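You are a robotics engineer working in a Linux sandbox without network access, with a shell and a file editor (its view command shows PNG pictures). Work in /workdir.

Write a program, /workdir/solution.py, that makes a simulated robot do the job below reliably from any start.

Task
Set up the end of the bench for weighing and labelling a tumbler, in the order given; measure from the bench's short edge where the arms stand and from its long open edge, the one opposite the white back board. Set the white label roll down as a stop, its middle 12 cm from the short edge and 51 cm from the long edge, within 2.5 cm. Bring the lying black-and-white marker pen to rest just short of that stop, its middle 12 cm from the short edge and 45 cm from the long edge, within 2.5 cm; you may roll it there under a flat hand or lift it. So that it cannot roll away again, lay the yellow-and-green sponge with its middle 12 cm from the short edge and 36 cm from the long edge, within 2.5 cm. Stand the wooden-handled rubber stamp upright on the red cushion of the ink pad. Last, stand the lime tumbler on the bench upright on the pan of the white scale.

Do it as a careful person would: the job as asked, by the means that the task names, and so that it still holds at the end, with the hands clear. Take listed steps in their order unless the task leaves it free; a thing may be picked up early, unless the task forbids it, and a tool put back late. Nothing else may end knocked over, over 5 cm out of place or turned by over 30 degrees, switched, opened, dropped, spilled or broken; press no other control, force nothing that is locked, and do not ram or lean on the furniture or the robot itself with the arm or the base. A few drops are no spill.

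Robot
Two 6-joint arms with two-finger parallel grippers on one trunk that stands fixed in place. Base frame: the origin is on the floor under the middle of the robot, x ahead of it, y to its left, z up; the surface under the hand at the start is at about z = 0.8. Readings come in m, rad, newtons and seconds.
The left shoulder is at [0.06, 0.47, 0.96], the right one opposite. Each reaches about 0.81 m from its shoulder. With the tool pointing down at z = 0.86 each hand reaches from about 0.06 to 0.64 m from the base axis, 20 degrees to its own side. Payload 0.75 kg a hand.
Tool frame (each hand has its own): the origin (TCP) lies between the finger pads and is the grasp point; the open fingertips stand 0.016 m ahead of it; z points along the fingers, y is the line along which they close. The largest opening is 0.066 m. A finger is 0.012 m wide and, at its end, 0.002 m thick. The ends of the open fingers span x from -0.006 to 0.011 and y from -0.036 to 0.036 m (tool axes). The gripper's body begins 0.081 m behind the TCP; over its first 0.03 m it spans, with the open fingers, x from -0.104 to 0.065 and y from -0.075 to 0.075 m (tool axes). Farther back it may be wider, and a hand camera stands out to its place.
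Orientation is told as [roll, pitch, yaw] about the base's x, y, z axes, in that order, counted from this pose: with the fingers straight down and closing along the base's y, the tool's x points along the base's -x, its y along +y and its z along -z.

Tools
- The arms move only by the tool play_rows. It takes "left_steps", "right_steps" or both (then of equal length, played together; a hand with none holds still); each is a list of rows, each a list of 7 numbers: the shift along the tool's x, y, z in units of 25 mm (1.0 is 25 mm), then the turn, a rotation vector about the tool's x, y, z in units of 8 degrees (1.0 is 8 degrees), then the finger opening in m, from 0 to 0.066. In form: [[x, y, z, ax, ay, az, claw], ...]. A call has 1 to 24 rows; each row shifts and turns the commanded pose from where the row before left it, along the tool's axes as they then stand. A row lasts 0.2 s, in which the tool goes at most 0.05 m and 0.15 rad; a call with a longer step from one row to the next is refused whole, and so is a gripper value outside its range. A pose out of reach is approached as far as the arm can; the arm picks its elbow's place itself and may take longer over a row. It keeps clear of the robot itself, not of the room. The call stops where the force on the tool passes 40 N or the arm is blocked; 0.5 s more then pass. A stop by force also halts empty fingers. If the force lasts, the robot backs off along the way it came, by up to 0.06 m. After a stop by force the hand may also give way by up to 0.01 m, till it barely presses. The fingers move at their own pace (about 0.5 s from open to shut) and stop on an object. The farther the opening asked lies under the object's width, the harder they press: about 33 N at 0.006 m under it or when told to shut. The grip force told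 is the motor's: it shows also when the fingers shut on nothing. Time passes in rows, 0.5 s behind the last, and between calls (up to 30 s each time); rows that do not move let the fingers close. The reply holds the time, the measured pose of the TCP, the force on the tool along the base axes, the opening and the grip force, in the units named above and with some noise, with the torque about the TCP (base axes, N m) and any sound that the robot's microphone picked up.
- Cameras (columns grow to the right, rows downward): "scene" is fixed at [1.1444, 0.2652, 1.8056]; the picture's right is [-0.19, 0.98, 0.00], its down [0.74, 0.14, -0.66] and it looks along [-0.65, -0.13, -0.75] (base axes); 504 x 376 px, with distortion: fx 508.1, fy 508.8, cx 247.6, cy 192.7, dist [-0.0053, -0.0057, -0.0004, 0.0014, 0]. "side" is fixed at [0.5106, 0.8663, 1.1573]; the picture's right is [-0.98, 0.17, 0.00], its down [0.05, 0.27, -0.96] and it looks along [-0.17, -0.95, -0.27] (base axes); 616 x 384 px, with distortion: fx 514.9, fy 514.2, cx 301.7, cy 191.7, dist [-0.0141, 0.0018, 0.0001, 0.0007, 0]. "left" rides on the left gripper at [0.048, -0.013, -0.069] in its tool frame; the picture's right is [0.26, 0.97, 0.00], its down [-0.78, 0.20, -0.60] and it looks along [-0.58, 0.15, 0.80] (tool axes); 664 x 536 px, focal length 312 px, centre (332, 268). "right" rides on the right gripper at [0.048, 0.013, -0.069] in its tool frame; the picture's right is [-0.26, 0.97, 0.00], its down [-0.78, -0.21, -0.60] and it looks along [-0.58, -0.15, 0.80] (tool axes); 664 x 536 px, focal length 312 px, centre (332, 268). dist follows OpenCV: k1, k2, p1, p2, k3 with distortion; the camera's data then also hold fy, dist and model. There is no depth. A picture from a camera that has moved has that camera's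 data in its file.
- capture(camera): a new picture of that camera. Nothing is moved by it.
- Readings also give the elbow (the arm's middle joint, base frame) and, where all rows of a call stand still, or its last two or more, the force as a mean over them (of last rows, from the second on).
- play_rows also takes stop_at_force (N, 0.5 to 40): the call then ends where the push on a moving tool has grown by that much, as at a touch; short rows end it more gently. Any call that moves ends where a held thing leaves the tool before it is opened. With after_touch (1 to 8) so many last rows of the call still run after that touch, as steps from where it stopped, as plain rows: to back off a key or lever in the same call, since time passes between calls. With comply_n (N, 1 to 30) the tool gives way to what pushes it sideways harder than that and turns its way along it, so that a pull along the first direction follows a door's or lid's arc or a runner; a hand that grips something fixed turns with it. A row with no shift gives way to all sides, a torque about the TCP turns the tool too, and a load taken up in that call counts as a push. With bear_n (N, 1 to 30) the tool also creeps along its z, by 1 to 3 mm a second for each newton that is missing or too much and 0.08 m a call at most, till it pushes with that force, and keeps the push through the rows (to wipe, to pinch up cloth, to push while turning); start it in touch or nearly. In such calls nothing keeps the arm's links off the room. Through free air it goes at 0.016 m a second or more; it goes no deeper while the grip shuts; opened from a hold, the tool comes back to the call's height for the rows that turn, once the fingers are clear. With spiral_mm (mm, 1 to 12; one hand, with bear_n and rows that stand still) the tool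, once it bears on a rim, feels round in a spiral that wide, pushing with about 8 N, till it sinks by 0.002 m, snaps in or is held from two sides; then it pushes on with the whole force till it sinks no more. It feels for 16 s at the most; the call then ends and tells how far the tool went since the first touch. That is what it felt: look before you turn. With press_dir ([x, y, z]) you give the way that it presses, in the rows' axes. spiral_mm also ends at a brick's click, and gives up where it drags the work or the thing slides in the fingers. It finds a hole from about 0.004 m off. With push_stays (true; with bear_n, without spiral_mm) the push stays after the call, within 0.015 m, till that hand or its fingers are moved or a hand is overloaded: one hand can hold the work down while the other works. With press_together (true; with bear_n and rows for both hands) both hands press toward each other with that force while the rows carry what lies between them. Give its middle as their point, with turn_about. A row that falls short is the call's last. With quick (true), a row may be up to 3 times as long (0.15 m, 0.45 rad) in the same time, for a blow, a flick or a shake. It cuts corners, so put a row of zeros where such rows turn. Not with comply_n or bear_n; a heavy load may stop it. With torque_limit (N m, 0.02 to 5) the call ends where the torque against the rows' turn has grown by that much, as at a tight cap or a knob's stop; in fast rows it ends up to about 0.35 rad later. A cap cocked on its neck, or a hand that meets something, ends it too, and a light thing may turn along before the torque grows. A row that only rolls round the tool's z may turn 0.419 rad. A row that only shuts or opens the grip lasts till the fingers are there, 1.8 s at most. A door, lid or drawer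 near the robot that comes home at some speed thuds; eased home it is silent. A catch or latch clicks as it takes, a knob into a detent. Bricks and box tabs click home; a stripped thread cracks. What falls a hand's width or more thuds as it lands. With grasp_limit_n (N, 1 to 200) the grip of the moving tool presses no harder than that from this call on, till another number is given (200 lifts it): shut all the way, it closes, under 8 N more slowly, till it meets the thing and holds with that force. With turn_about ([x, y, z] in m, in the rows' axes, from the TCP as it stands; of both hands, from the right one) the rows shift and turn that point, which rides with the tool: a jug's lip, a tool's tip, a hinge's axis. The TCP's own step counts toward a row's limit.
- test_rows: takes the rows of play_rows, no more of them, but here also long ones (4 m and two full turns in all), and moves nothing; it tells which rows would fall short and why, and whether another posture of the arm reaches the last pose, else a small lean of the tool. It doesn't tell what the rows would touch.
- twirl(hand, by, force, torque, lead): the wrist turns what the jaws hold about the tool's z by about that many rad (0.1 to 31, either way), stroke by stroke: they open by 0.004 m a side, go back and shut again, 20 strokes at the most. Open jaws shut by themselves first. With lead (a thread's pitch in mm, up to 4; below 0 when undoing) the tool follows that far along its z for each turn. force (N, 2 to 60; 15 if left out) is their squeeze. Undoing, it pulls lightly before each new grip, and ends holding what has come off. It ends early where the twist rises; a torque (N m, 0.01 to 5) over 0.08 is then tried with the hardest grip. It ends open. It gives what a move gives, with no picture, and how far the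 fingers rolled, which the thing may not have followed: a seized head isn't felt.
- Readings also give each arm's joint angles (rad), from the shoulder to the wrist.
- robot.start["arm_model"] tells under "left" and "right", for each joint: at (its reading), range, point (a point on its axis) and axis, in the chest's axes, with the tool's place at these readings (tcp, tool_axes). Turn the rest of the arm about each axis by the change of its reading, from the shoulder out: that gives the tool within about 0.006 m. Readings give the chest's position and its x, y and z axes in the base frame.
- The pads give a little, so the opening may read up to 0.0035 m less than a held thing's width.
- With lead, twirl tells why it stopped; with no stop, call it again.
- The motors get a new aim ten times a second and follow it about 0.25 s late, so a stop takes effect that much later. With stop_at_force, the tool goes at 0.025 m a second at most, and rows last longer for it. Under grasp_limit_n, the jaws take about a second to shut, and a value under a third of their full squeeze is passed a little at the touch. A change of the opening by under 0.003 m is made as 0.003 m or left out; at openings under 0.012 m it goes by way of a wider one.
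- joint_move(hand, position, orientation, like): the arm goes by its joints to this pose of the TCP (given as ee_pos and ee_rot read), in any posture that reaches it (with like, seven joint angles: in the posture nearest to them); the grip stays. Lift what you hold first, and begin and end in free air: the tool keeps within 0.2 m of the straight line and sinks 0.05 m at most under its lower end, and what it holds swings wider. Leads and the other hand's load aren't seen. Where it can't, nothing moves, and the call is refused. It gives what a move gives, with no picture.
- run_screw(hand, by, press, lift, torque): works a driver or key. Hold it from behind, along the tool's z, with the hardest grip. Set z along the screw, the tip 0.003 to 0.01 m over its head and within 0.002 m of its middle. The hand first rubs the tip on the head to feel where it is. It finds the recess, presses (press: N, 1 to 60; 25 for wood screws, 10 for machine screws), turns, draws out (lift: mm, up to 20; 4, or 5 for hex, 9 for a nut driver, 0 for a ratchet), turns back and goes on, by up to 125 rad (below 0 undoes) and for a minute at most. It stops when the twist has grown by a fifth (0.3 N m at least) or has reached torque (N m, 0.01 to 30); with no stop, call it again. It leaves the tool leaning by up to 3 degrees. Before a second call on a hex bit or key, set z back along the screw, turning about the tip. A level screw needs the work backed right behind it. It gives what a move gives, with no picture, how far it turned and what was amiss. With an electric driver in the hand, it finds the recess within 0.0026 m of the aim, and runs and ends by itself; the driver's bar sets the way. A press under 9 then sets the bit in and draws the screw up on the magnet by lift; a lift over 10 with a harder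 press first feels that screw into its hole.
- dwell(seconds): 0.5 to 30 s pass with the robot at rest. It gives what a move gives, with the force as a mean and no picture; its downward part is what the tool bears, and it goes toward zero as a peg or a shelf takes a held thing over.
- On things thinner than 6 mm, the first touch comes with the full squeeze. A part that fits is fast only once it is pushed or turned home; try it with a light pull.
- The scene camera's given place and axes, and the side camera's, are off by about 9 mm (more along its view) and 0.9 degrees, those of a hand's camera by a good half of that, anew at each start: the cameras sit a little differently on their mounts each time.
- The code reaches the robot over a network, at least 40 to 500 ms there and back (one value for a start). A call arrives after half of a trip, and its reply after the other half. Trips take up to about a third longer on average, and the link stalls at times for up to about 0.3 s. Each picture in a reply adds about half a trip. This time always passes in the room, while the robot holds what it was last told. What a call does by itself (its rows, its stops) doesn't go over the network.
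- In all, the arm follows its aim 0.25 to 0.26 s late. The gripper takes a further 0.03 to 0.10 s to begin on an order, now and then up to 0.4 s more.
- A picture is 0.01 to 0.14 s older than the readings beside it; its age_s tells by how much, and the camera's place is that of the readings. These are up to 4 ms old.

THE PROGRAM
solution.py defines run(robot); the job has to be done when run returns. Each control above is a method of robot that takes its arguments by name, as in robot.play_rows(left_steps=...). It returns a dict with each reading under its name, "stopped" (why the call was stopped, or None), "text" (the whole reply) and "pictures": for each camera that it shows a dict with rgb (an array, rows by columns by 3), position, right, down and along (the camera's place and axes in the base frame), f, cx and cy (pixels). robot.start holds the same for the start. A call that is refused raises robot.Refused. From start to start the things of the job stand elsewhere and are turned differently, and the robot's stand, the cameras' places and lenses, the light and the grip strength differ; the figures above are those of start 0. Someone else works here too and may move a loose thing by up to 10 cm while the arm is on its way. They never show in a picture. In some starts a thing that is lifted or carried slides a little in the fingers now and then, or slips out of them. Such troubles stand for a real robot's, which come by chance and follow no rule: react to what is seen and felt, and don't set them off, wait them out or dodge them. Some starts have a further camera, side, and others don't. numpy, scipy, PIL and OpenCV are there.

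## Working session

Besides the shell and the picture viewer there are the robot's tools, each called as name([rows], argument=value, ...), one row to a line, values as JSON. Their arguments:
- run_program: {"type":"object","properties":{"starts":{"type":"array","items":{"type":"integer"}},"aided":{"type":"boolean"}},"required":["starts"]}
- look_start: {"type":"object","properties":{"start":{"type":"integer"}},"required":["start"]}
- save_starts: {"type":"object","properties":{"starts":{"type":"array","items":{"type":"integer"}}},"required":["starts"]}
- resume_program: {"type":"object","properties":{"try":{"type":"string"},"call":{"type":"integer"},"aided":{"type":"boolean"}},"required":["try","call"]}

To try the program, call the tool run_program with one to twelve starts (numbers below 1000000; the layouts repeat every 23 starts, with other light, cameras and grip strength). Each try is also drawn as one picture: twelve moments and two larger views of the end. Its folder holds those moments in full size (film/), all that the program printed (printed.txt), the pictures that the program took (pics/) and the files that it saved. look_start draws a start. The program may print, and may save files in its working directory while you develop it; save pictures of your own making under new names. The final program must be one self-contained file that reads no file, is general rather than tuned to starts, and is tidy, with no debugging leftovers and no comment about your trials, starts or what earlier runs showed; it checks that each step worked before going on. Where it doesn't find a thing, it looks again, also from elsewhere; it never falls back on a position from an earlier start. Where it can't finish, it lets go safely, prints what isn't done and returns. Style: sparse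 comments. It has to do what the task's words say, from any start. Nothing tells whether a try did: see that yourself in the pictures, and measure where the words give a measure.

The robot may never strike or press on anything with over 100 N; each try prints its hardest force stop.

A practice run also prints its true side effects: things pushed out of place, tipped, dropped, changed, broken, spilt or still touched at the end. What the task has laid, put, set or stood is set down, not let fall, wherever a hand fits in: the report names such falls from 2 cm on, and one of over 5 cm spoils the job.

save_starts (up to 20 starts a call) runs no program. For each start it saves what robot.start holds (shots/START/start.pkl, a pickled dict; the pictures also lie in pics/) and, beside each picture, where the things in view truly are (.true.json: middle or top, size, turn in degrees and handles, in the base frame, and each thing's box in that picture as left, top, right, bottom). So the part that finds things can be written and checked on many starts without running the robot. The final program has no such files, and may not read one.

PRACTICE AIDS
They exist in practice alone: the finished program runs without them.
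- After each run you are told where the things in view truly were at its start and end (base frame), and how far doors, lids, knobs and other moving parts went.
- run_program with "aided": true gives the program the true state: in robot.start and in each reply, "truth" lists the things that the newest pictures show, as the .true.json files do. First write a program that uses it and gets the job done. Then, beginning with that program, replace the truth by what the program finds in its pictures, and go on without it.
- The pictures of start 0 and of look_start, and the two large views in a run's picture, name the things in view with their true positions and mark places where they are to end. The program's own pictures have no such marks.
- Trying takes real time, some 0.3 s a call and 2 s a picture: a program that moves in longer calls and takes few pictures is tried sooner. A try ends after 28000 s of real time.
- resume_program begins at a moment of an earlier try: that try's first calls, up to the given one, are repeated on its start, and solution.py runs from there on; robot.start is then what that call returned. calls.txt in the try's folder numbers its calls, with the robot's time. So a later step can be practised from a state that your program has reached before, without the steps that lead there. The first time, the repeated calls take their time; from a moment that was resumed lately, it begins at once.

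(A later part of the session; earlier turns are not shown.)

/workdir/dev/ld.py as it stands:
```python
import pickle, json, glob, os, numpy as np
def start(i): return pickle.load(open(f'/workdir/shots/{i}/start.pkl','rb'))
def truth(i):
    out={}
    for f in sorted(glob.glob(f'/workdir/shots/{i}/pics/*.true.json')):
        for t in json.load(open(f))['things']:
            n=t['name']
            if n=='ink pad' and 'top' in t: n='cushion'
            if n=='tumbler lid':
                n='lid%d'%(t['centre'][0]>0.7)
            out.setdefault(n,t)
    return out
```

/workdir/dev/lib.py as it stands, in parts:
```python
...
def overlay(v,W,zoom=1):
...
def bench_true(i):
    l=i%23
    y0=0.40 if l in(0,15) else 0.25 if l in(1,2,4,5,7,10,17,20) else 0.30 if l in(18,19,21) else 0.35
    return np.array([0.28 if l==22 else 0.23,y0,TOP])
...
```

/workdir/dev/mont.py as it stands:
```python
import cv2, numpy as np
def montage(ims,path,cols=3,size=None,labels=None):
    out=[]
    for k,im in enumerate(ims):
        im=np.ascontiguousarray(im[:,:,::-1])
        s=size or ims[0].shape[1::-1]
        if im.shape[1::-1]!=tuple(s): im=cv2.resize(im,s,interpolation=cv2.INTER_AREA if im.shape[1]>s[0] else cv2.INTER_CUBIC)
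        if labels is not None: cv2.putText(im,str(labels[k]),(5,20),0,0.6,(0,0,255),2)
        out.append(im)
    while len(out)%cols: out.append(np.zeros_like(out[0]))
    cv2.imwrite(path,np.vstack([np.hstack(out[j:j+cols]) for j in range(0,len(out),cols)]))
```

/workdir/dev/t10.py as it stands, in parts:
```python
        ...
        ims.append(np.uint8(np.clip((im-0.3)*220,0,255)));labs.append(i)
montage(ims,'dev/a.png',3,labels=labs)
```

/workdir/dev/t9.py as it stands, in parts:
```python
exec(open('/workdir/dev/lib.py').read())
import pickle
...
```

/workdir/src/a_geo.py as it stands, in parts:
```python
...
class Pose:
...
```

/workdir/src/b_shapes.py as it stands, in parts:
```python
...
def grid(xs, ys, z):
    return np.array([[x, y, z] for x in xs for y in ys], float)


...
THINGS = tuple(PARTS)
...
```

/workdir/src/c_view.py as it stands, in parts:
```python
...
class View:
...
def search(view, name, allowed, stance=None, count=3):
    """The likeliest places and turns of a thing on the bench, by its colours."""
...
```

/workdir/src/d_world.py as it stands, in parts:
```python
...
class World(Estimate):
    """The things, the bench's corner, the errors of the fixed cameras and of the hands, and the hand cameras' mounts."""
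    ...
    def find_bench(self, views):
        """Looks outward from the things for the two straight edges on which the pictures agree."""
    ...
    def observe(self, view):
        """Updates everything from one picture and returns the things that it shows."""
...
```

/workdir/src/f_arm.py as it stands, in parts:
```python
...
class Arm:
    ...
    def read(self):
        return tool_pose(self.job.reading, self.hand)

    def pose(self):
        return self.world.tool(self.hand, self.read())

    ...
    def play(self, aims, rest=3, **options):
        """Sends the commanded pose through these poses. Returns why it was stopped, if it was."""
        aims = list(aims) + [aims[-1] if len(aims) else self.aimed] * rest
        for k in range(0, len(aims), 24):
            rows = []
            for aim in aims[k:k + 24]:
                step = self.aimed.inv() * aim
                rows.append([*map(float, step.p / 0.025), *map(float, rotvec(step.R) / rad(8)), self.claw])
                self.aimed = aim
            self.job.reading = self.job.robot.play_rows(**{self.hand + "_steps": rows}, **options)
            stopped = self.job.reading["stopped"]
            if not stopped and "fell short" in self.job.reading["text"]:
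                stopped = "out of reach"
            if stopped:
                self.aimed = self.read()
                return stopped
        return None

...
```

run_program(starts=[0,1,2,9,10,15,16,18,21,22,28,32], aided=true)

```text
start 0: the program ran to its end; ended at 33 s after 13 calls; force stops 0; side effects: none; picture: runs/006_start0/film.png
truly, at the start (base frame, m): label roll middle [0.36, 0.04, 0.822], turned 33.0 degrees; marker pen middle [0.35, 0.25, 0.809], turned 0.0 degrees; sponge middle [0.441, 0.328, 0.816]; rubber stamp middle [0.452, 0.058, 0.839], turned -94.0 degrees; ink pad top [0.529, -0.04, 0.814], turned -87.0 degrees; lime travel tumbler middle [0.429, 0.138, 0.897], turned -86.0 degrees; kitchen scale pan top [0.605, 0.172, 0.818], turned 180.0 degrees; tumbler lid middle [0.429, 0.138, 0.985], turned -86.0 degrees; ink pad middle [0.565, -0.038, 0.808], turned -87.0 degrees; kitchen scale tare button middle [0.55, 0.276, 0.819], slid to -0.0 (shut 0.0, open 0.002); kitchen scale middle [0.605, 0.19, 0.809], turned 180.0 degrees; tumbler lid middle [0.78, -0.08, 0.985], turned 180.0 degrees
truly, at the end (base frame, m): label roll middle [0.36, 0.04, 0.822], turned 33.0 degrees; marker pen middle [0.35, 0.25, 0.809], turned 0.0 degrees; sponge middle [0.441, 0.328, 0.816]; rubber stamp middle [0.452, 0.058, 0.839], turned -94.0 degrees; ink pad top [0.529, -0.04, 0.814], turned -87.0 degrees; lime travel tumbler middle [0.429, 0.138, 0.897], turned -86.0 degrees; kitchen scale pan top [0.605, 0.172, 0.818], turned 180.0 degrees; tumbler lid middle [0.429, 0.138, 0.985], turned -86.0 degrees; kitchen scale tare button middle [0.55, 0.276, 0.819], slid to -0.0 (shut 0.0, open 0.002)
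truly, parts that move: kitchen scale tare button slides from 0 (shut) to 2 (open) mm: -0 at the start, -0 to -0 on the way, -0 at the end; right counter flask box lid turns from 0 (shut) to 170 (open) degrees: -0 at the start, -0 to -0 on the way, -0 at the end
True [0.23312451 0.40403426 0.8       ]
calls 13 pictures 7 cpu 9

start 1: the program ran to its end; ended at 30 s after 13 calls; force stops 0; side effects: none; picture: runs/006_start1/film.png
truly, at the start (base frame, m): label roll middle [0.476, -0.355, 0.822], turned 88.0 degrees; marker pen middle [0.525, -0.061, 0.809], turned 0.0 degrees; sponge middle [0.559, 0.098, 0.816]; rubber stamp middle [0.482, -0.276, 0.839], turned -176.0 degrees; ink pad top [0.687, -0.324, 0.814], turned 156.0 degrees; lime travel tumbler middle [0.504, -0.199, 0.897], turned 42.0 degrees; kitchen scale pan top [0.695, -0.148, 0.818], turned -180.0 degrees; tumbler lid middle [0.504, -0.199, 0.985], turned 43.0 degrees; kitchen scale tare button middle [0.64, -0.044, 0.819], slid to -0.0 (shut 0.0, open 0.002); kitchen scale middle [0.695, -0.13, 0.809], turned -180.0 degrees
truly, at the end (base frame, m): label roll middle [0.476, -0.355, 0.822], turned 88.0 degrees; marker pen middle [0.525, -0.061, 0.809], turned 0.0 degrees; sponge middle [0.559, 0.098, 0.816]; rubber stamp middle [0.482, -0.276, 0.839], turned -176.0 degrees; ink pad top [0.687, -0.324, 0.814], turned 156.0 degrees; lime travel tumbler middle [0.504, -0.199, 0.897], turned 42.0 degrees; kitchen scale pan top [0.695, -0.148, 0.818], turned -180.0 degrees; tumbler lid middle [0.504, -0.199, 0.985], turned 43.0 degrees
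truly, parts that move: kitchen scale tare button slides from 0 (shut) to 2 (open) mm: -0 at the start, -0 to -0 on the way, -0 at the end
True [0.22690149 0.25837398 0.8       ]
calls 13 pictures 7 cpu 9

start 2: the program ran to its end; ended at 30 s after 13 calls; force stops 0; side effects: none; picture: runs/006_start2/film.png
truly, at the start (base frame, m): label roll middle [0.305, -0.409, 0.822], turned 64.0 degrees; marker pen middle [0.301, -0.127, 0.809], turned 0.0 degrees; sponge middle [0.457, 0.06, 0.816]; rubber stamp middle [0.507, -0.362, 0.839], turned 84.0 degrees; ink pad top [0.597, -0.386, 0.814], turned -79.0 degrees; lime travel tumbler middle [0.52, -0.164, 0.897], turned -175.0 degrees; kitchen scale pan top [0.677, -0.148, 0.818], turned -180.0 degrees; tumbler lid middle [0.52, -0.164, 0.985], turned -175.0 degrees; ink pad middle [0.633, -0.379, 0.808], turned -79.0 degrees; kitchen scale tare button middle [0.622, -0.044, 0.819], slid to -0.0 (shut 0.0, open 0.002)
truly, at the end (base frame, m): label roll middle [0.305, -0.409, 0.822], turned 64.0 degrees; marker pen middle [0.301, -0.127, 0.809], turned 0.0 degrees; sponge middle [0.457, 0.06, 0.816]; rubber stamp middle [0.507, -0.362, 0.839], turned 84.0 degrees; ink pad top [0.597, -0.386, 0.814], turned -79.0 degrees; lime travel tumbler middle [0.52, -0.164, 0.897], turned -175.0 degrees; kitchen scale pan top [0.677, -0.148, 0.818], turned -180.0 degrees; tumbler lid middle [0.52, -0.164, 0.985], turned -175.0 degrees
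truly, parts that move: kitchen scale tare button slides from 0 (shut) to 2 (open) mm: -0 at the start, -0 to -0 on the way, -0 at the end
True [0.47161861 0.25332638 0.8       ]
calls 13 pictures 7 cpu 8

start 9: the program ran to its end; ended at 29 s after 13 calls; force stops 0; side effects: none; picture: runs/006_start9/film.png
truly, at the start (base frame, m): label roll middle [0.352, -0.347, 0.822], turned 118.0 degrees; marker pen middle [0.32, -0.026, 0.809], turned 0.0 degrees; sponge middle [0.352, 0.114, 0.816]; rubber stamp middle [0.38, -0.238, 0.839], turned -171.0 degrees; ink pad top [0.597, -0.298, 0.814], turned -46.0 degrees; lime travel tumbler middle [0.492, -0.043, 0.897], turned 81.0 degrees; kitchen scale pan top [0.633, -0.048, 0.818], turned 180.0 degrees; tumbler lid middle [0.492, -0.043, 0.985], turned 81.0 degrees; kitchen scale tare button middle [0.578, 0.056, 0.819], slid to -0.0 (shut 0.0, open 0.002); kitchen scale middle [0.633, -0.03, 0.809], turned 180.0 degrees; ink pad middle [0.623, -0.273, 0.808], turned -46.0 degrees
truly, at the end (base frame, m): label roll middle [0.352, -0.347, 0.822], turned 118.0 degrees; bench top top [0.95, -0.14, 0.8], turned -90.0 degrees; marker pen middle [0.32, -0.026, 0.809], turned 0.0 degrees; sponge middle [0.352, 0.114, 0.816]; rubber stamp middle [0.38, -0.238, 0.839], turned -171.0 degrees; ink pad top [0.597, -0.298, 0.814], turned -46.0 degrees; lime travel tumbler middle [0.492, -0.043, 0.897], turned 81.0 degrees; kitchen scale pan top [0.633, -0.048, 0.818], turned 180.0 degrees
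truly, parts that move: kitchen scale tare button slides from 0 (shut) to 2 (open) mm: -0 at the start, -0 to -0 on the way, -0 at the end
True [0.33934531 0.35470271 0.8       ]
calls 13 pictures 7 cpu 8

start 10: the program ran to its end; ended at 29 s after 13 calls; force stops 0; side effects: none; picture: runs/006_start10/film.png
truly, at the start (base frame, m): label roll middle [0.376, -0.411, 0.822], turned -46.0 degrees; marker pen middle [0.412, -0.061, 0.809], turned 0.0 degrees; sponge middle [0.574, 0.062, 0.816]; rubber stamp middle [0.462, -0.336, 0.839], turned 75.0 degrees; ink pad top [0.606, -0.327, 0.814], turned -151.0 degrees; lime travel tumbler middle [0.507, -0.173, 0.897], turned -92.0 degrees; kitchen scale pan top [0.652, -0.148, 0.818], turned -180.0 degrees; tumbler lid middle [0.507, -0.173, 0.985], turned -92.0 degrees; ink pad middle [0.624, -0.359, 0.808], turned -151.0 degrees
truly, at the end (base frame, m): label roll middle [0.376, -0.411, 0.822], turned -46.0 degrees; marker pen middle [0.412, -0.061, 0.809], turned 0.0 degrees; sponge middle [0.574, 0.062, 0.816]; rubber stamp middle [0.462, -0.336, 0.839], turned 75.0 degrees; ink pad top [0.606, -0.327, 0.814], turned -151.0 degrees; lime travel tumbler middle [0.507, -0.173, 0.897], turned -92.0 degrees; kitchen scale pan top [0.652, -0.148, 0.818], turned -180.0 degrees; tumbler lid middle [0.507, -0.173, 0.985], turned -92.0 degrees
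truly, parts that move: kitchen scale tare button slides from 0 (shut) to 2 (open) mm: -0 at the start, -0 to -0 on the way, -0 at the end
True [ 0.22326097 -0.14889389  0.8       ]
calls 13 pictures 7 cpu 9

start 15: the program ran to its end; ended at 28 s after 13 calls; force stops 0; side effects: none; picture: runs/006_start15/film.png
truly, at the start (base frame, m): label roll middle [0.297, -0.159, 0.822], turned -171.0 degrees; marker pen middle [0.35, 0.241, 0.809], turned 0.0 degrees; sponge middle [0.361, 0.344, 0.816]; rubber stamp middle [0.44, 0.049, 0.839], turned -4.0 degrees; ink pad top [0.633, -0.063, 0.814], turned -21.0 degrees; lime travel tumbler middle [0.348, 0.151, 0.897], turned -122.0 degrees; kitchen scale pan top [0.605, 0.163, 0.818], turned 180.0 degrees; tumbler lid middle [0.348, 0.151, 0.985], turned -122.0 degrees; kitchen scale tare button middle [0.55, 0.267, 0.819], slid to -0.0 (shut 0.0, open 0.002); kitchen scale middle [0.605, 0.181, 0.809], turned 180.0 degrees
truly, at the end (base frame, m): label roll middle [0.297, -0.159, 0.822], turned -171.0 degrees; marker pen middle [0.35, 0.241, 0.809], turned 0.0 degrees; sponge middle [0.361, 0.344, 0.816]; rubber stamp middle [0.44, 0.049, 0.839], turned -4.0 degrees; ink pad top [0.633, -0.063, 0.814], turned -21.0 degrees; lime travel tumbler middle [0.348, 0.151, 0.897], turned -122.0 degrees; kitchen scale pan top [0.605, 0.163, 0.818], turned 180.0 degrees; tumbler lid middle [0.348, 0.151, 0.985], turned -122.0 degrees; kitchen scale tare button middle [0.55, 0.267, 0.819], slid to -0.0 (shut 0.0, open 0.002)
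truly, parts that move: kitchen scale tare button slides from 0 (shut) to 2 (open) mm: -0 at the start, -0 to -0 on the way, -0 at the end; right counter flask box lid turns from 0 (shut) to 170 (open) degrees: -0 at the start, -0 to -0 on the way, -0 at the end
True [0.22865115 0.39251339 0.8       ]
calls 13 pictures 7 cpu 8

start 16: the program ran to its end; ended at 31 s after 13 calls; force stops 0; side effects: none; picture: runs/006_start16/film.png
truly, at the start (base frame, m): label roll middle [0.418, -0.2, 0.822], turned -135.0 degrees; marker pen middle [0.365, 0.101, 0.809], turned 0.0 degrees; sponge middle [0.434, 0.207, 0.816]; rubber stamp middle [0.441, -0.284, 0.839], turned -174.0 degrees; ink pad top [0.605, -0.26, 0.814], turned -173.0 degrees; lime travel tumbler middle [0.493, -0.058, 0.897], turned -79.0 degrees; kitchen scale pan top [0.628, -0.048, 0.818], turned -180.0 degrees; tumbler lid middle [0.493, -0.058, 0.985], turned -79.0 degrees; kitchen scale tare button middle [0.573, 0.056, 0.819], slid to -0.0 (shut 0.0, open 0.002); kitchen scale middle [0.628, -0.03, 0.809], turned -180.0 degrees; ink pad middle [0.609, -0.295, 0.808], turned -173.0 degrees
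truly, at the end (base frame, m): label roll middle [0.418, -0.2, 0.822], turned -135.0 degrees; bench top top [0.95, -0.14, 0.8], turned -90.0 degrees; marker pen middle [0.365, 0.101, 0.809], turned 0.0 degrees; sponge middle [0.434, 0.207, 0.816]; rubber stamp middle [0.441, -0.284, 0.839], turned -174.0 degrees; ink pad top [0.605, -0.26, 0.814], turned -173.0 degrees; lime travel tumbler middle [0.493, -0.058, 0.897], turned -79.0 degrees; kitchen scale pan top [0.628, -0.048, 0.818], turned -180.0 degrees
truly, parts that move: kitchen scale tare button slides from 0 (shut) to 2 (open) mm: -0 at the start, -0 to -0 on the way, -0 at the end
True [0.38948505 0.35429962 0.8       ]
calls 13 pictures 7 cpu 9

start 18: the program ran to its end; ended at 29 s after 13 calls; force stops 0; side effects: none; picture: runs/006_start18/film.png
truly, at the start (base frame, m): label roll middle [0.466, -0.399, 0.822], turned 115.0 degrees; bench top top [0.95, -0.19, 0.8], turned -90.0 degrees; marker pen middle [0.497, 0.021, 0.809], turned 0.0 degrees; sponge middle [0.497, 0.153, 0.816]; rubber stamp middle [0.488, -0.298, 0.839], turned -179.0 degrees; ink pad top [0.65, -0.288, 0.814], turned -78.0 degrees; lime travel tumbler middle [0.513, -0.126, 0.897], turned -147.0 degrees; kitchen scale pan top [0.676, -0.098, 0.818], turned 180.0 degrees; tumbler lid middle [0.513, -0.126, 0.985], turned -147.0 degrees; kitchen scale tare button middle [0.621, 0.006, 0.819], slid to -0.0 (shut 0.0, open 0.002); kitchen scale middle [0.676, -0.08, 0.809], turned 180.0 degrees
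truly, at the end (base frame, m): label roll middle [0.466, -0.399, 0.822], turned 115.0 degrees; bench top top [0.95, -0.19, 0.8], turned -90.0 degrees; marker pen middle [0.497, 0.021, 0.809], turned 0.0 degrees; sponge middle [0.497, 0.153, 0.816]; rubber stamp middle [0.488, -0.298, 0.839], turned -179.0 degrees; ink pad top [0.65, -0.288, 0.814], turned -78.0 degrees; lime travel tumbler middle [0.513, -0.126, 0.897], turned -147.0 degrees; kitchen scale pan top [0.676, -0.098, 0.818], turned 180.0 degrees; tumbler lid middle [0.513, -0.126, 0.985], turned -147.0 degrees
truly, parts that move: kitchen scale tare button slides from 0 (shut) to 2 (open) mm: -0 at the start, -0 to -0 on the way, -0 at the end
True [0.45269455 0.2970872  0.8       ]
calls 13 pictures 7 cpu 8

start 21: the program ran to its end; ended at 30 s after 13 calls; force stops 0; side effects: none; picture: runs/006_start21/film.png
truly, at the start (base frame, m): label roll middle [0.304, -0.381, 0.822], turned -26.0 degrees; bench top top [0.95, -0.19, 0.8], turned -90.0 degrees; marker pen middle [0.495, 0.021, 0.809], turned 0.0 degrees; sponge middle [0.614, 0.097, 0.816]; rubber stamp middle [0.493, -0.287, 0.839], turned -63.0 degrees; ink pad top [0.653, -0.368, 0.814], turned -75.0 degrees; lime travel tumbler middle [0.545, -0.098, 0.897], turned 79.0 degrees; kitchen scale pan top [0.679, -0.098, 0.818], turned 180.0 degrees; tumbler lid middle [0.545, -0.098, 0.985], turned 79.0 degrees; kitchen scale tare button middle [0.624, 0.006, 0.819], slid to -0.0 (shut 0.0, open 0.002); kitchen scale middle [0.679, -0.08, 0.809], turned 180.0 degrees
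truly, at the end (base frame, m): label roll middle [0.304, -0.381, 0.822], turned -26.0 degrees; bench top top [0.95, -0.19, 0.8], turned -90.0 degrees; marker pen middle [0.495, 0.021, 0.809], turned 0.0 degrees; sponge middle [0.614, 0.097, 0.816]; rubber stamp middle [0.493, -0.287, 0.839], turned -63.0 degrees; ink pad top [0.653, -0.368, 0.814], turned -75.0 degrees; lime travel tumbler middle [0.545, -0.098, 0.897], turned 79.0 degrees; kitchen scale pan top [0.679, -0.098, 0.818], turned 180.0 degrees
truly, parts that move: kitchen scale tare button slides from 0 (shut) to 2 (open) mm: -0 at the start, -0 to -0 on the way, -0 at the end
True [0.50032617 0.29721804 0.8       ]
calls 13 pictures 7 cpu 9

start 22: the program ran to its end; ended at 34 s after 13 calls; force stops 0; side effects: none; picture: runs/006_start22/film.png
truly, at the start (base frame, m): label roll middle [0.347, -0.281, 0.822], turned 158.0 degrees; bench top top [1.0, -0.14, 0.8], turned -90.0 degrees; marker pen middle [0.366, -0.02, 0.809], turned 0.0 degrees; sponge middle [0.407, 0.105, 0.816]; rubber stamp middle [0.447, -0.285, 0.839], turned 62.0 degrees; ink pad top [0.621, -0.303, 0.814], turned -102.0 degrees; lime travel tumbler middle [0.521, 0.022, 0.897], turned -5.0 degrees; kitchen scale pan top [0.655, -0.082, 0.818], turned 180.0 degrees; tumbler lid middle [0.521, 0.022, 0.985], turned -5.0 degrees; ink pad middle [0.657, -0.31, 0.808], turned -102.0 degrees; tumbler lid middle [0.83, -0.334, 0.985], turned 180.0 degrees; kitchen scale tare button middle [0.6, 0.022, 0.819], slid to -0.0 (shut 0.0, open 0.002); travel tumbler middle [0.83, -0.334, 0.897], turned 180.0 degrees
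truly, at the end (base frame, m): label roll middle [0.347, -0.281, 0.822], turned 158.0 degrees; bench top top [1.0, -0.14, 0.8], turned -90.0 degrees; marker pen middle [0.366, -0.02, 0.809], turned 0.0 degrees; sponge middle [0.407, 0.105, 0.816]; rubber stamp middle [0.447, -0.285, 0.839], turned 62.0 degrees; ink pad top [0.621, -0.303, 0.814], turned -102.0 degrees; lime travel tumbler middle [0.521, 0.022, 0.897], turned -5.0 degrees; kitchen scale pan top [0.655, -0.082, 0.818], turned 180.0 degrees
truly, parts that move: kitchen scale tare button slides from 0 (shut) to 2 (open) mm: -0 at the start, -0 to -0 on the way, -0 at the end
True [0.39969988 0.35013536 0.8       ]
calls 13 pictures 7 cpu 8

start 28: the program ran to its end; ended at 32 s after 13 calls; force stops 0; side effects: none; picture: runs/006_start28/film.png
truly, at the start (base frame, m): label roll middle [0.445, -0.326, 0.822], turned 51.0 degrees; marker pen middle [0.406, -0.102, 0.809], turned 0.0 degrees; sponge middle [0.584, 0.115, 0.816]; rubber stamp middle [0.489, -0.213, 0.839], turned -132.0 degrees; ink pad top [0.617, -0.422, 0.814], turned -15.0 degrees; lime travel tumbler middle [0.539, -0.12, 0.897], turned -90.0 degrees; kitchen scale pan top [0.664, -0.148, 0.818], turned -180.0 degrees; tumbler lid middle [0.539, -0.12, 0.985], turned -90.0 degrees; kitchen scale tare button middle [0.609, -0.044, 0.819], slid to -0.0 (shut 0.0, open 0.002)
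truly, at the end (base frame, m): label roll middle [0.445, -0.326, 0.822], turned 51.0 degrees; marker pen middle [0.406, -0.102, 0.809], turned 0.0 degrees; sponge middle [0.584, 0.115, 0.816]; rubber stamp middle [0.489, -0.213, 0.839], turned -132.0 degrees; ink pad top [0.617, -0.422, 0.814], turned -15.0 degrees; lime travel tumbler middle [0.539, -0.12, 0.897], turned -90.0 degrees; kitchen scale pan top [0.664, -0.148, 0.818], turned -180.0 degrees
truly, parts that move: kitchen scale tare button slides from 0 (shut) to 2 (open) mm: -0 at the start, -0 to -0 on the way, -0 at the end
True [0.50645091 0.24329068 0.8       ]
calls 13 pictures 7 cpu 8

start 32: the program ran to its end; ended at 30 s after 13 calls; force stops 0; side effects: none; picture: runs/006_start32/film.png
truly, at the start (base frame, m): label roll middle [0.352, -0.347, 0.822], turned 118.0 degrees; marker pen middle [0.32, -0.026, 0.809], turned 0.0 degrees; sponge middle [0.352, 0.114, 0.816]; rubber stamp middle [0.38, -0.238, 0.839], turned -171.0 degrees; ink pad top [0.597, -0.298, 0.814], turned -46.0 degrees; lime travel tumbler middle [0.492, -0.043, 0.897], turned 81.0 degrees; kitchen scale pan top [0.633, -0.048, 0.818], turned 180.0 degrees; tumbler lid middle [0.492, -0.043, 0.985], turned 81.0 degrees; kitchen scale tare button middle [0.578, 0.056, 0.819], slid to -0.0 (shut 0.0, open 0.002); kitchen scale middle [0.633, -0.03, 0.809], turned 180.0 degrees; ink pad middle [0.623, -0.273, 0.808], turned -46.0 degrees
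truly, at the end (base frame, m): label roll middle [0.352, -0.347, 0.822], turned 118.0 degrees; bench top top [0.95, -0.14, 0.8], turned -90.0 degrees; marker pen middle [0.32, -0.026, 0.809], turned 0.0 degrees; sponge middle [0.352, 0.114, 0.816]; rubber stamp middle [0.38, -0.238, 0.839], turned -171.0 degrees; ink pad top [0.597, -0.298, 0.814], turned -46.0 degrees; lime travel tumbler middle [0.492, -0.043, 0.897], turned 81.0 degrees; kitchen scale pan top [0.633, -0.048, 0.818], turned 180.0 degrees
truly, parts that move: kitchen scale tare button slides from 0 (shut) to 2 (open) mm: -0 at the start, -0 to -0 on the way, -0 at the end
True [0.22036209 0.34746839 0.8       ]
calls 13 pictures 7 cpu 8
```

```bash
cd /workdir; export OMP_NUM_THREADS=1 OPENBLAS_NUM_THREADS=1; cat runs/006_start2/notes.txt | cut -c1-700; cat >> dev/lib.py <<'E'
def load(run,start=None):
    d=glob.glob(f'/workdir/runs/{int(run):03d}_start{"*" if start is None else start}')[0]; L=pickle.load(open(d+'/log.pkl','rb'))
    for k,a,r in L:
        for p in r['pictures'].values(): p['rgb']=cv2.imdecode(p['rgb'],1)
    return L,int(re.search(r'start(\d+)',d).group(1))
def views_of(L):
    last=None
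    for n,(k,a,r) in enumerate(L):
        if k!='capture': last=r
        for c in ['scene','side','left','right']:
            if c in r['pictures']:
                v=View(c,r['pictures'][c],last); v.n=n; v.est=r.get('est',{}).get(c); v.truth=r.get('truth'); yield v
def restore(v):
    W=World(None); P,cam,held,lost=v.est; W.pose={n:Pose(*x) for n,x in P.items()}; W.lost=lost; v.cam=Pose(*cam); return W
E
cat > dev/t11.py <<'E'
exec(open('/workdir/dev/lib.py').read())
import matplotlib; matplotlib.use('Agg'); import matplotlib.pyplot as plt
S=[0,1,2,9,10,15,16,18,21,22,28,32]
fig,ax=plt.subplots(6,4,figsize=(18,12))
for j,i in enumerate(S):
    f=f'/tmp/sv{i}.pkl'
    if not os.path.exists(f):
        L,_=load(6,i); W=World(None); V=list(views_of(L))
        for v in V: W.observe(v); v.cache={}; v.reading=None
        pickle.dump((W,V),open(f,'wb'))
    W,V=pickle.load(open(f,'rb')); W.profiles=[]
    ok=W.find_bench(V); b=bench_true(i)
    print(i,ok and (np.round(1000*(W.pose['bench'].p-b)[:2]),round(np.degrees(W.pose['bench'].yaw),1)))
    for k,(o,p) in enumerate(W.profiles):
        a=ax.ravel()[2*j+k]; a.plot(o-(-b[0],b[1])[k],p); a.set_title(str(i)); a.set_ylim(0,1); a.grid()
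plt.tight_layout(); plt.savefig('dev/a.png',dpi=80)
E
python dev/t11.py
```

```text
  0   look scene ROSPSTPATU
  0   look side rostpatu
  0   look left PEsp [-8, -8, 8] [-2.3, -4.8, 0.2]
  0   look right ropestpa [-1, -4, 2] [0.9, 1.4, 2.4]
  2   look right ropespstpatu [1, -2, 3] [-1.4, 1.4, 2.2]
  4   look right ropespstpatu [-4, -2, -1] [0.0, 1.2, 2.3]
  6   look left sp [-5, 0, 11] [0.8, -5.3, 2.0]
  8   look left sp [-5, -1, 9] [1.1, -5.5, 1.2]
 10   look left pespsttuSC [1, 14, 10] [4.6, -3.2, 1.3]
 11   look scene ropespstpatusc
 12   look side pestpatu
 13 {'stopped': None} .204, -0.22, 0.0, 1.14, 0.026, 2.187, -1.051]
right_elbow: [0.0531, -0.4709, 1.2659]
right hand out of reach, approached as far as the arm can: row 3 (row 3: joint 5 at its end (1 is at the shoulder); short by 0.013 m and 0.0 rad)
right joints allow a turn about the tool's z of: [4.014, -1.92]
chest position: [-0.0001, 0.0001, 0.9601]
chest axes: [[1.0, 0.0, 0.0], [0.0, 1.0, 0.0], [0.0, 0.0, 1.0]]Traceback (most recent call last):
  File "/workdir/dev/t11.py", line 2, in <module>
    import matplotlib; matplotlib.use('Agg'); import matplotlib.pyplot as plt
    ^^^^^^^^^^^^^^^^^
ModuleNotFoundError: No module named 'matplotlib'
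```

```bash
cd /workdir; export OMP_NUM_THREADS=1 OPENBLAS_NUM_THREADS=1; sed -i 's/"fell short" in/"out of reach" in/' src/f_arm.py; cat > dev/t11.py <<'E'
exec(open('/workdir/dev/lib.py').read())
S=[0,1,2,9,10,15,16,18,21,22,28,32]
ims=[];labs=[]
for j,i in enumerate(S):
    f=f'/tmp/sv{i}.pkl'
    if not os.path.exists(f):
        L,_=load(6,i); W=World(None); V=list(views_of(L)); o=[]
        for v in V: seen=W.observe(v); v.cache={}; v.reading=None; o.append(''.join((n[:2].upper() if n in v.fresh else n[:2]) for n in THINGS if n in seen))
        print(i,o)
        pickle.dump((W,V),open(f,'wb'))
    W,V=pickle.load(open(f,'rb')); W.profiles=[]
    ok=W.find_bench(V); b=bench_true(i)
    print(i,ok and (np.round(1000*(W.pose['bench'].p-b)[:2]),round(np.degrees(W.pose['bench'].yaw),1)))
    for k in range(2):
        im=np.full((150,400,3),255,np.uint8); cv2.line(im,(260,0),(260,150),(255,0,0)); cv2.line(im,(0,90),(400,90),(0,200,0))
        if k<len(W.profiles):
            o,p=W.profiles[k]; cv2.polylines(im,[np.int32(np.c_[260+(o-(-b[0],b[1])[k])*700,149-p*150])],False,(0,0,0))
        ims.append(im);labs.append(i)
montage(ims,'dev/a.png',4,labels=labs)
L,_=load(6,2); V=list(views_of(L))
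montage([overlay(v,restore(v)) for v in V if v.name=='left'],'dev/b.png',2)
E
python dev/t11.py
```

```text
0 ['ROPESPSTPATU', 'ropesppatu', 'ropesptu', 'ropatu', 'rost', 'ropesppatu', 'pesptu', 'ropespstpatuSC', 'rosppatusc', 'ropespstpatusc', 'ropesppatusc']
0 (array([3., 4.]), np.float64(0.0))
1 ['ROPESPSTPATU', 'ropespstpatu', 'pespstSC', 'ropestpatu', 'ropestpatusc', 'ropespstpatu', 'sp', 'pe', 'ropespstpatusc', 'ropespstpatusc', 'pespsc']
1 (array([-3.,  8.]), np.float64(-0.2))
2 ['ROSPSTPATU', 'rostpatu', 'PEsp', 'ropestpa', 'ropespstpatu', 'ropespstpatu', 'sp', 'sp', 'pespsttuSC', 'ropespstpatusc', 'pestpatu']
2 (array([242.,   3.]), np.float64(0.4))
9 ['PESPSTPATUSC', 'stpatu', 'pesptusc', 'ROpespstpatusc', 'ropespstpa', 'ropespstpatusc', 'sp', 'pesp', 'rospsttusc', 'ropespstpatusc', 'stpatu']
9 (array([109.,   5.]), np.float64(-0.2))
10 ['ROPESPSTPATUSC', 'pestpatu', '', 'ropestpa', 'ropestpatu', 'ropespstpatusc', 'sp', 'pe', 'spstpatusc', 'ropespstpatusc', 'pestpatu']
10 (array([  -7., -399.]), np.float64(1.0))
15 ['ROPESPSTPATUSC', 'pestpatu', 'pespsttusc', 'ropatu', 'rostpa', 'ropespstpatu', 'pesptusc', 'pespsttusc', 'rospstpatusc', 'ropespstpatusc', 'pestpatu']
15 (array([-1., -7.]), np.float64(0.6))
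16 ['ROPESPSTPATU', 'ropesppatu', 'pesp', 'ropestpa', 'ropestpa', 'ropespsttu', 'pesp', 'pesptu', 'rosppatu', 'ropespstpatu', 'ropesppatu']
16 (array([159.,   4.]), np.float64(0.2))
18 ['ROPESPSTPATU', 'ropespstpatu', 'pespSC', 'ropespstpa', 'pespstpatu', 'ropespsttusc', 'sp', 'sp', 'ropespstpatusc', 'ropespstpatusc', 'ropespstpatusc']
18 (array([223.,  -3.]), np.float64(0.4))
21 ['ROPESPSTPATU', 'ropespstpatu', 'pespSC', 'ropestpatu', 'ropestpatu', 'ropespstpatusc', 'sp', '', 'ropespsttusc', 'ropespstpatusc', 'ropespstpatu']
21 (array([270.,  -3.]), np.float64(0.0))
22 ['ROPESPSTPATU', 'ropatu', 'pesptu', 'stpa', 'ropespstpa', 'ropespsttu', 'sp', 'pesp', 'rospstpatuSC', 'ropespstpatusc', 'stpatu']
22 (array([120.,   0.]), np.float64(0.0))
28 ['SPSTPATU', 'ROspPAtu', 'spSC', 'roPEstpa', 'ropestpatusc', 'ropespstpatusc', 'sp', 'pe', 'rospstpatusc', '', 'ropespstpatusc']
28 (array([276.,  -7.]), np.float64(0.0))
32 ['ROPESPPATU', 'ropespSTpatu', 'pesptuSC', 'ropespstpa', 'ropespstpatu', 'ropespstpatusc', 'spsc', 'pesptu', 'rospsttusc', 'ropespstpatu', 'ropespstpatu']
32 (array([-10.,  -3.]), np.float64(-0.2))
```

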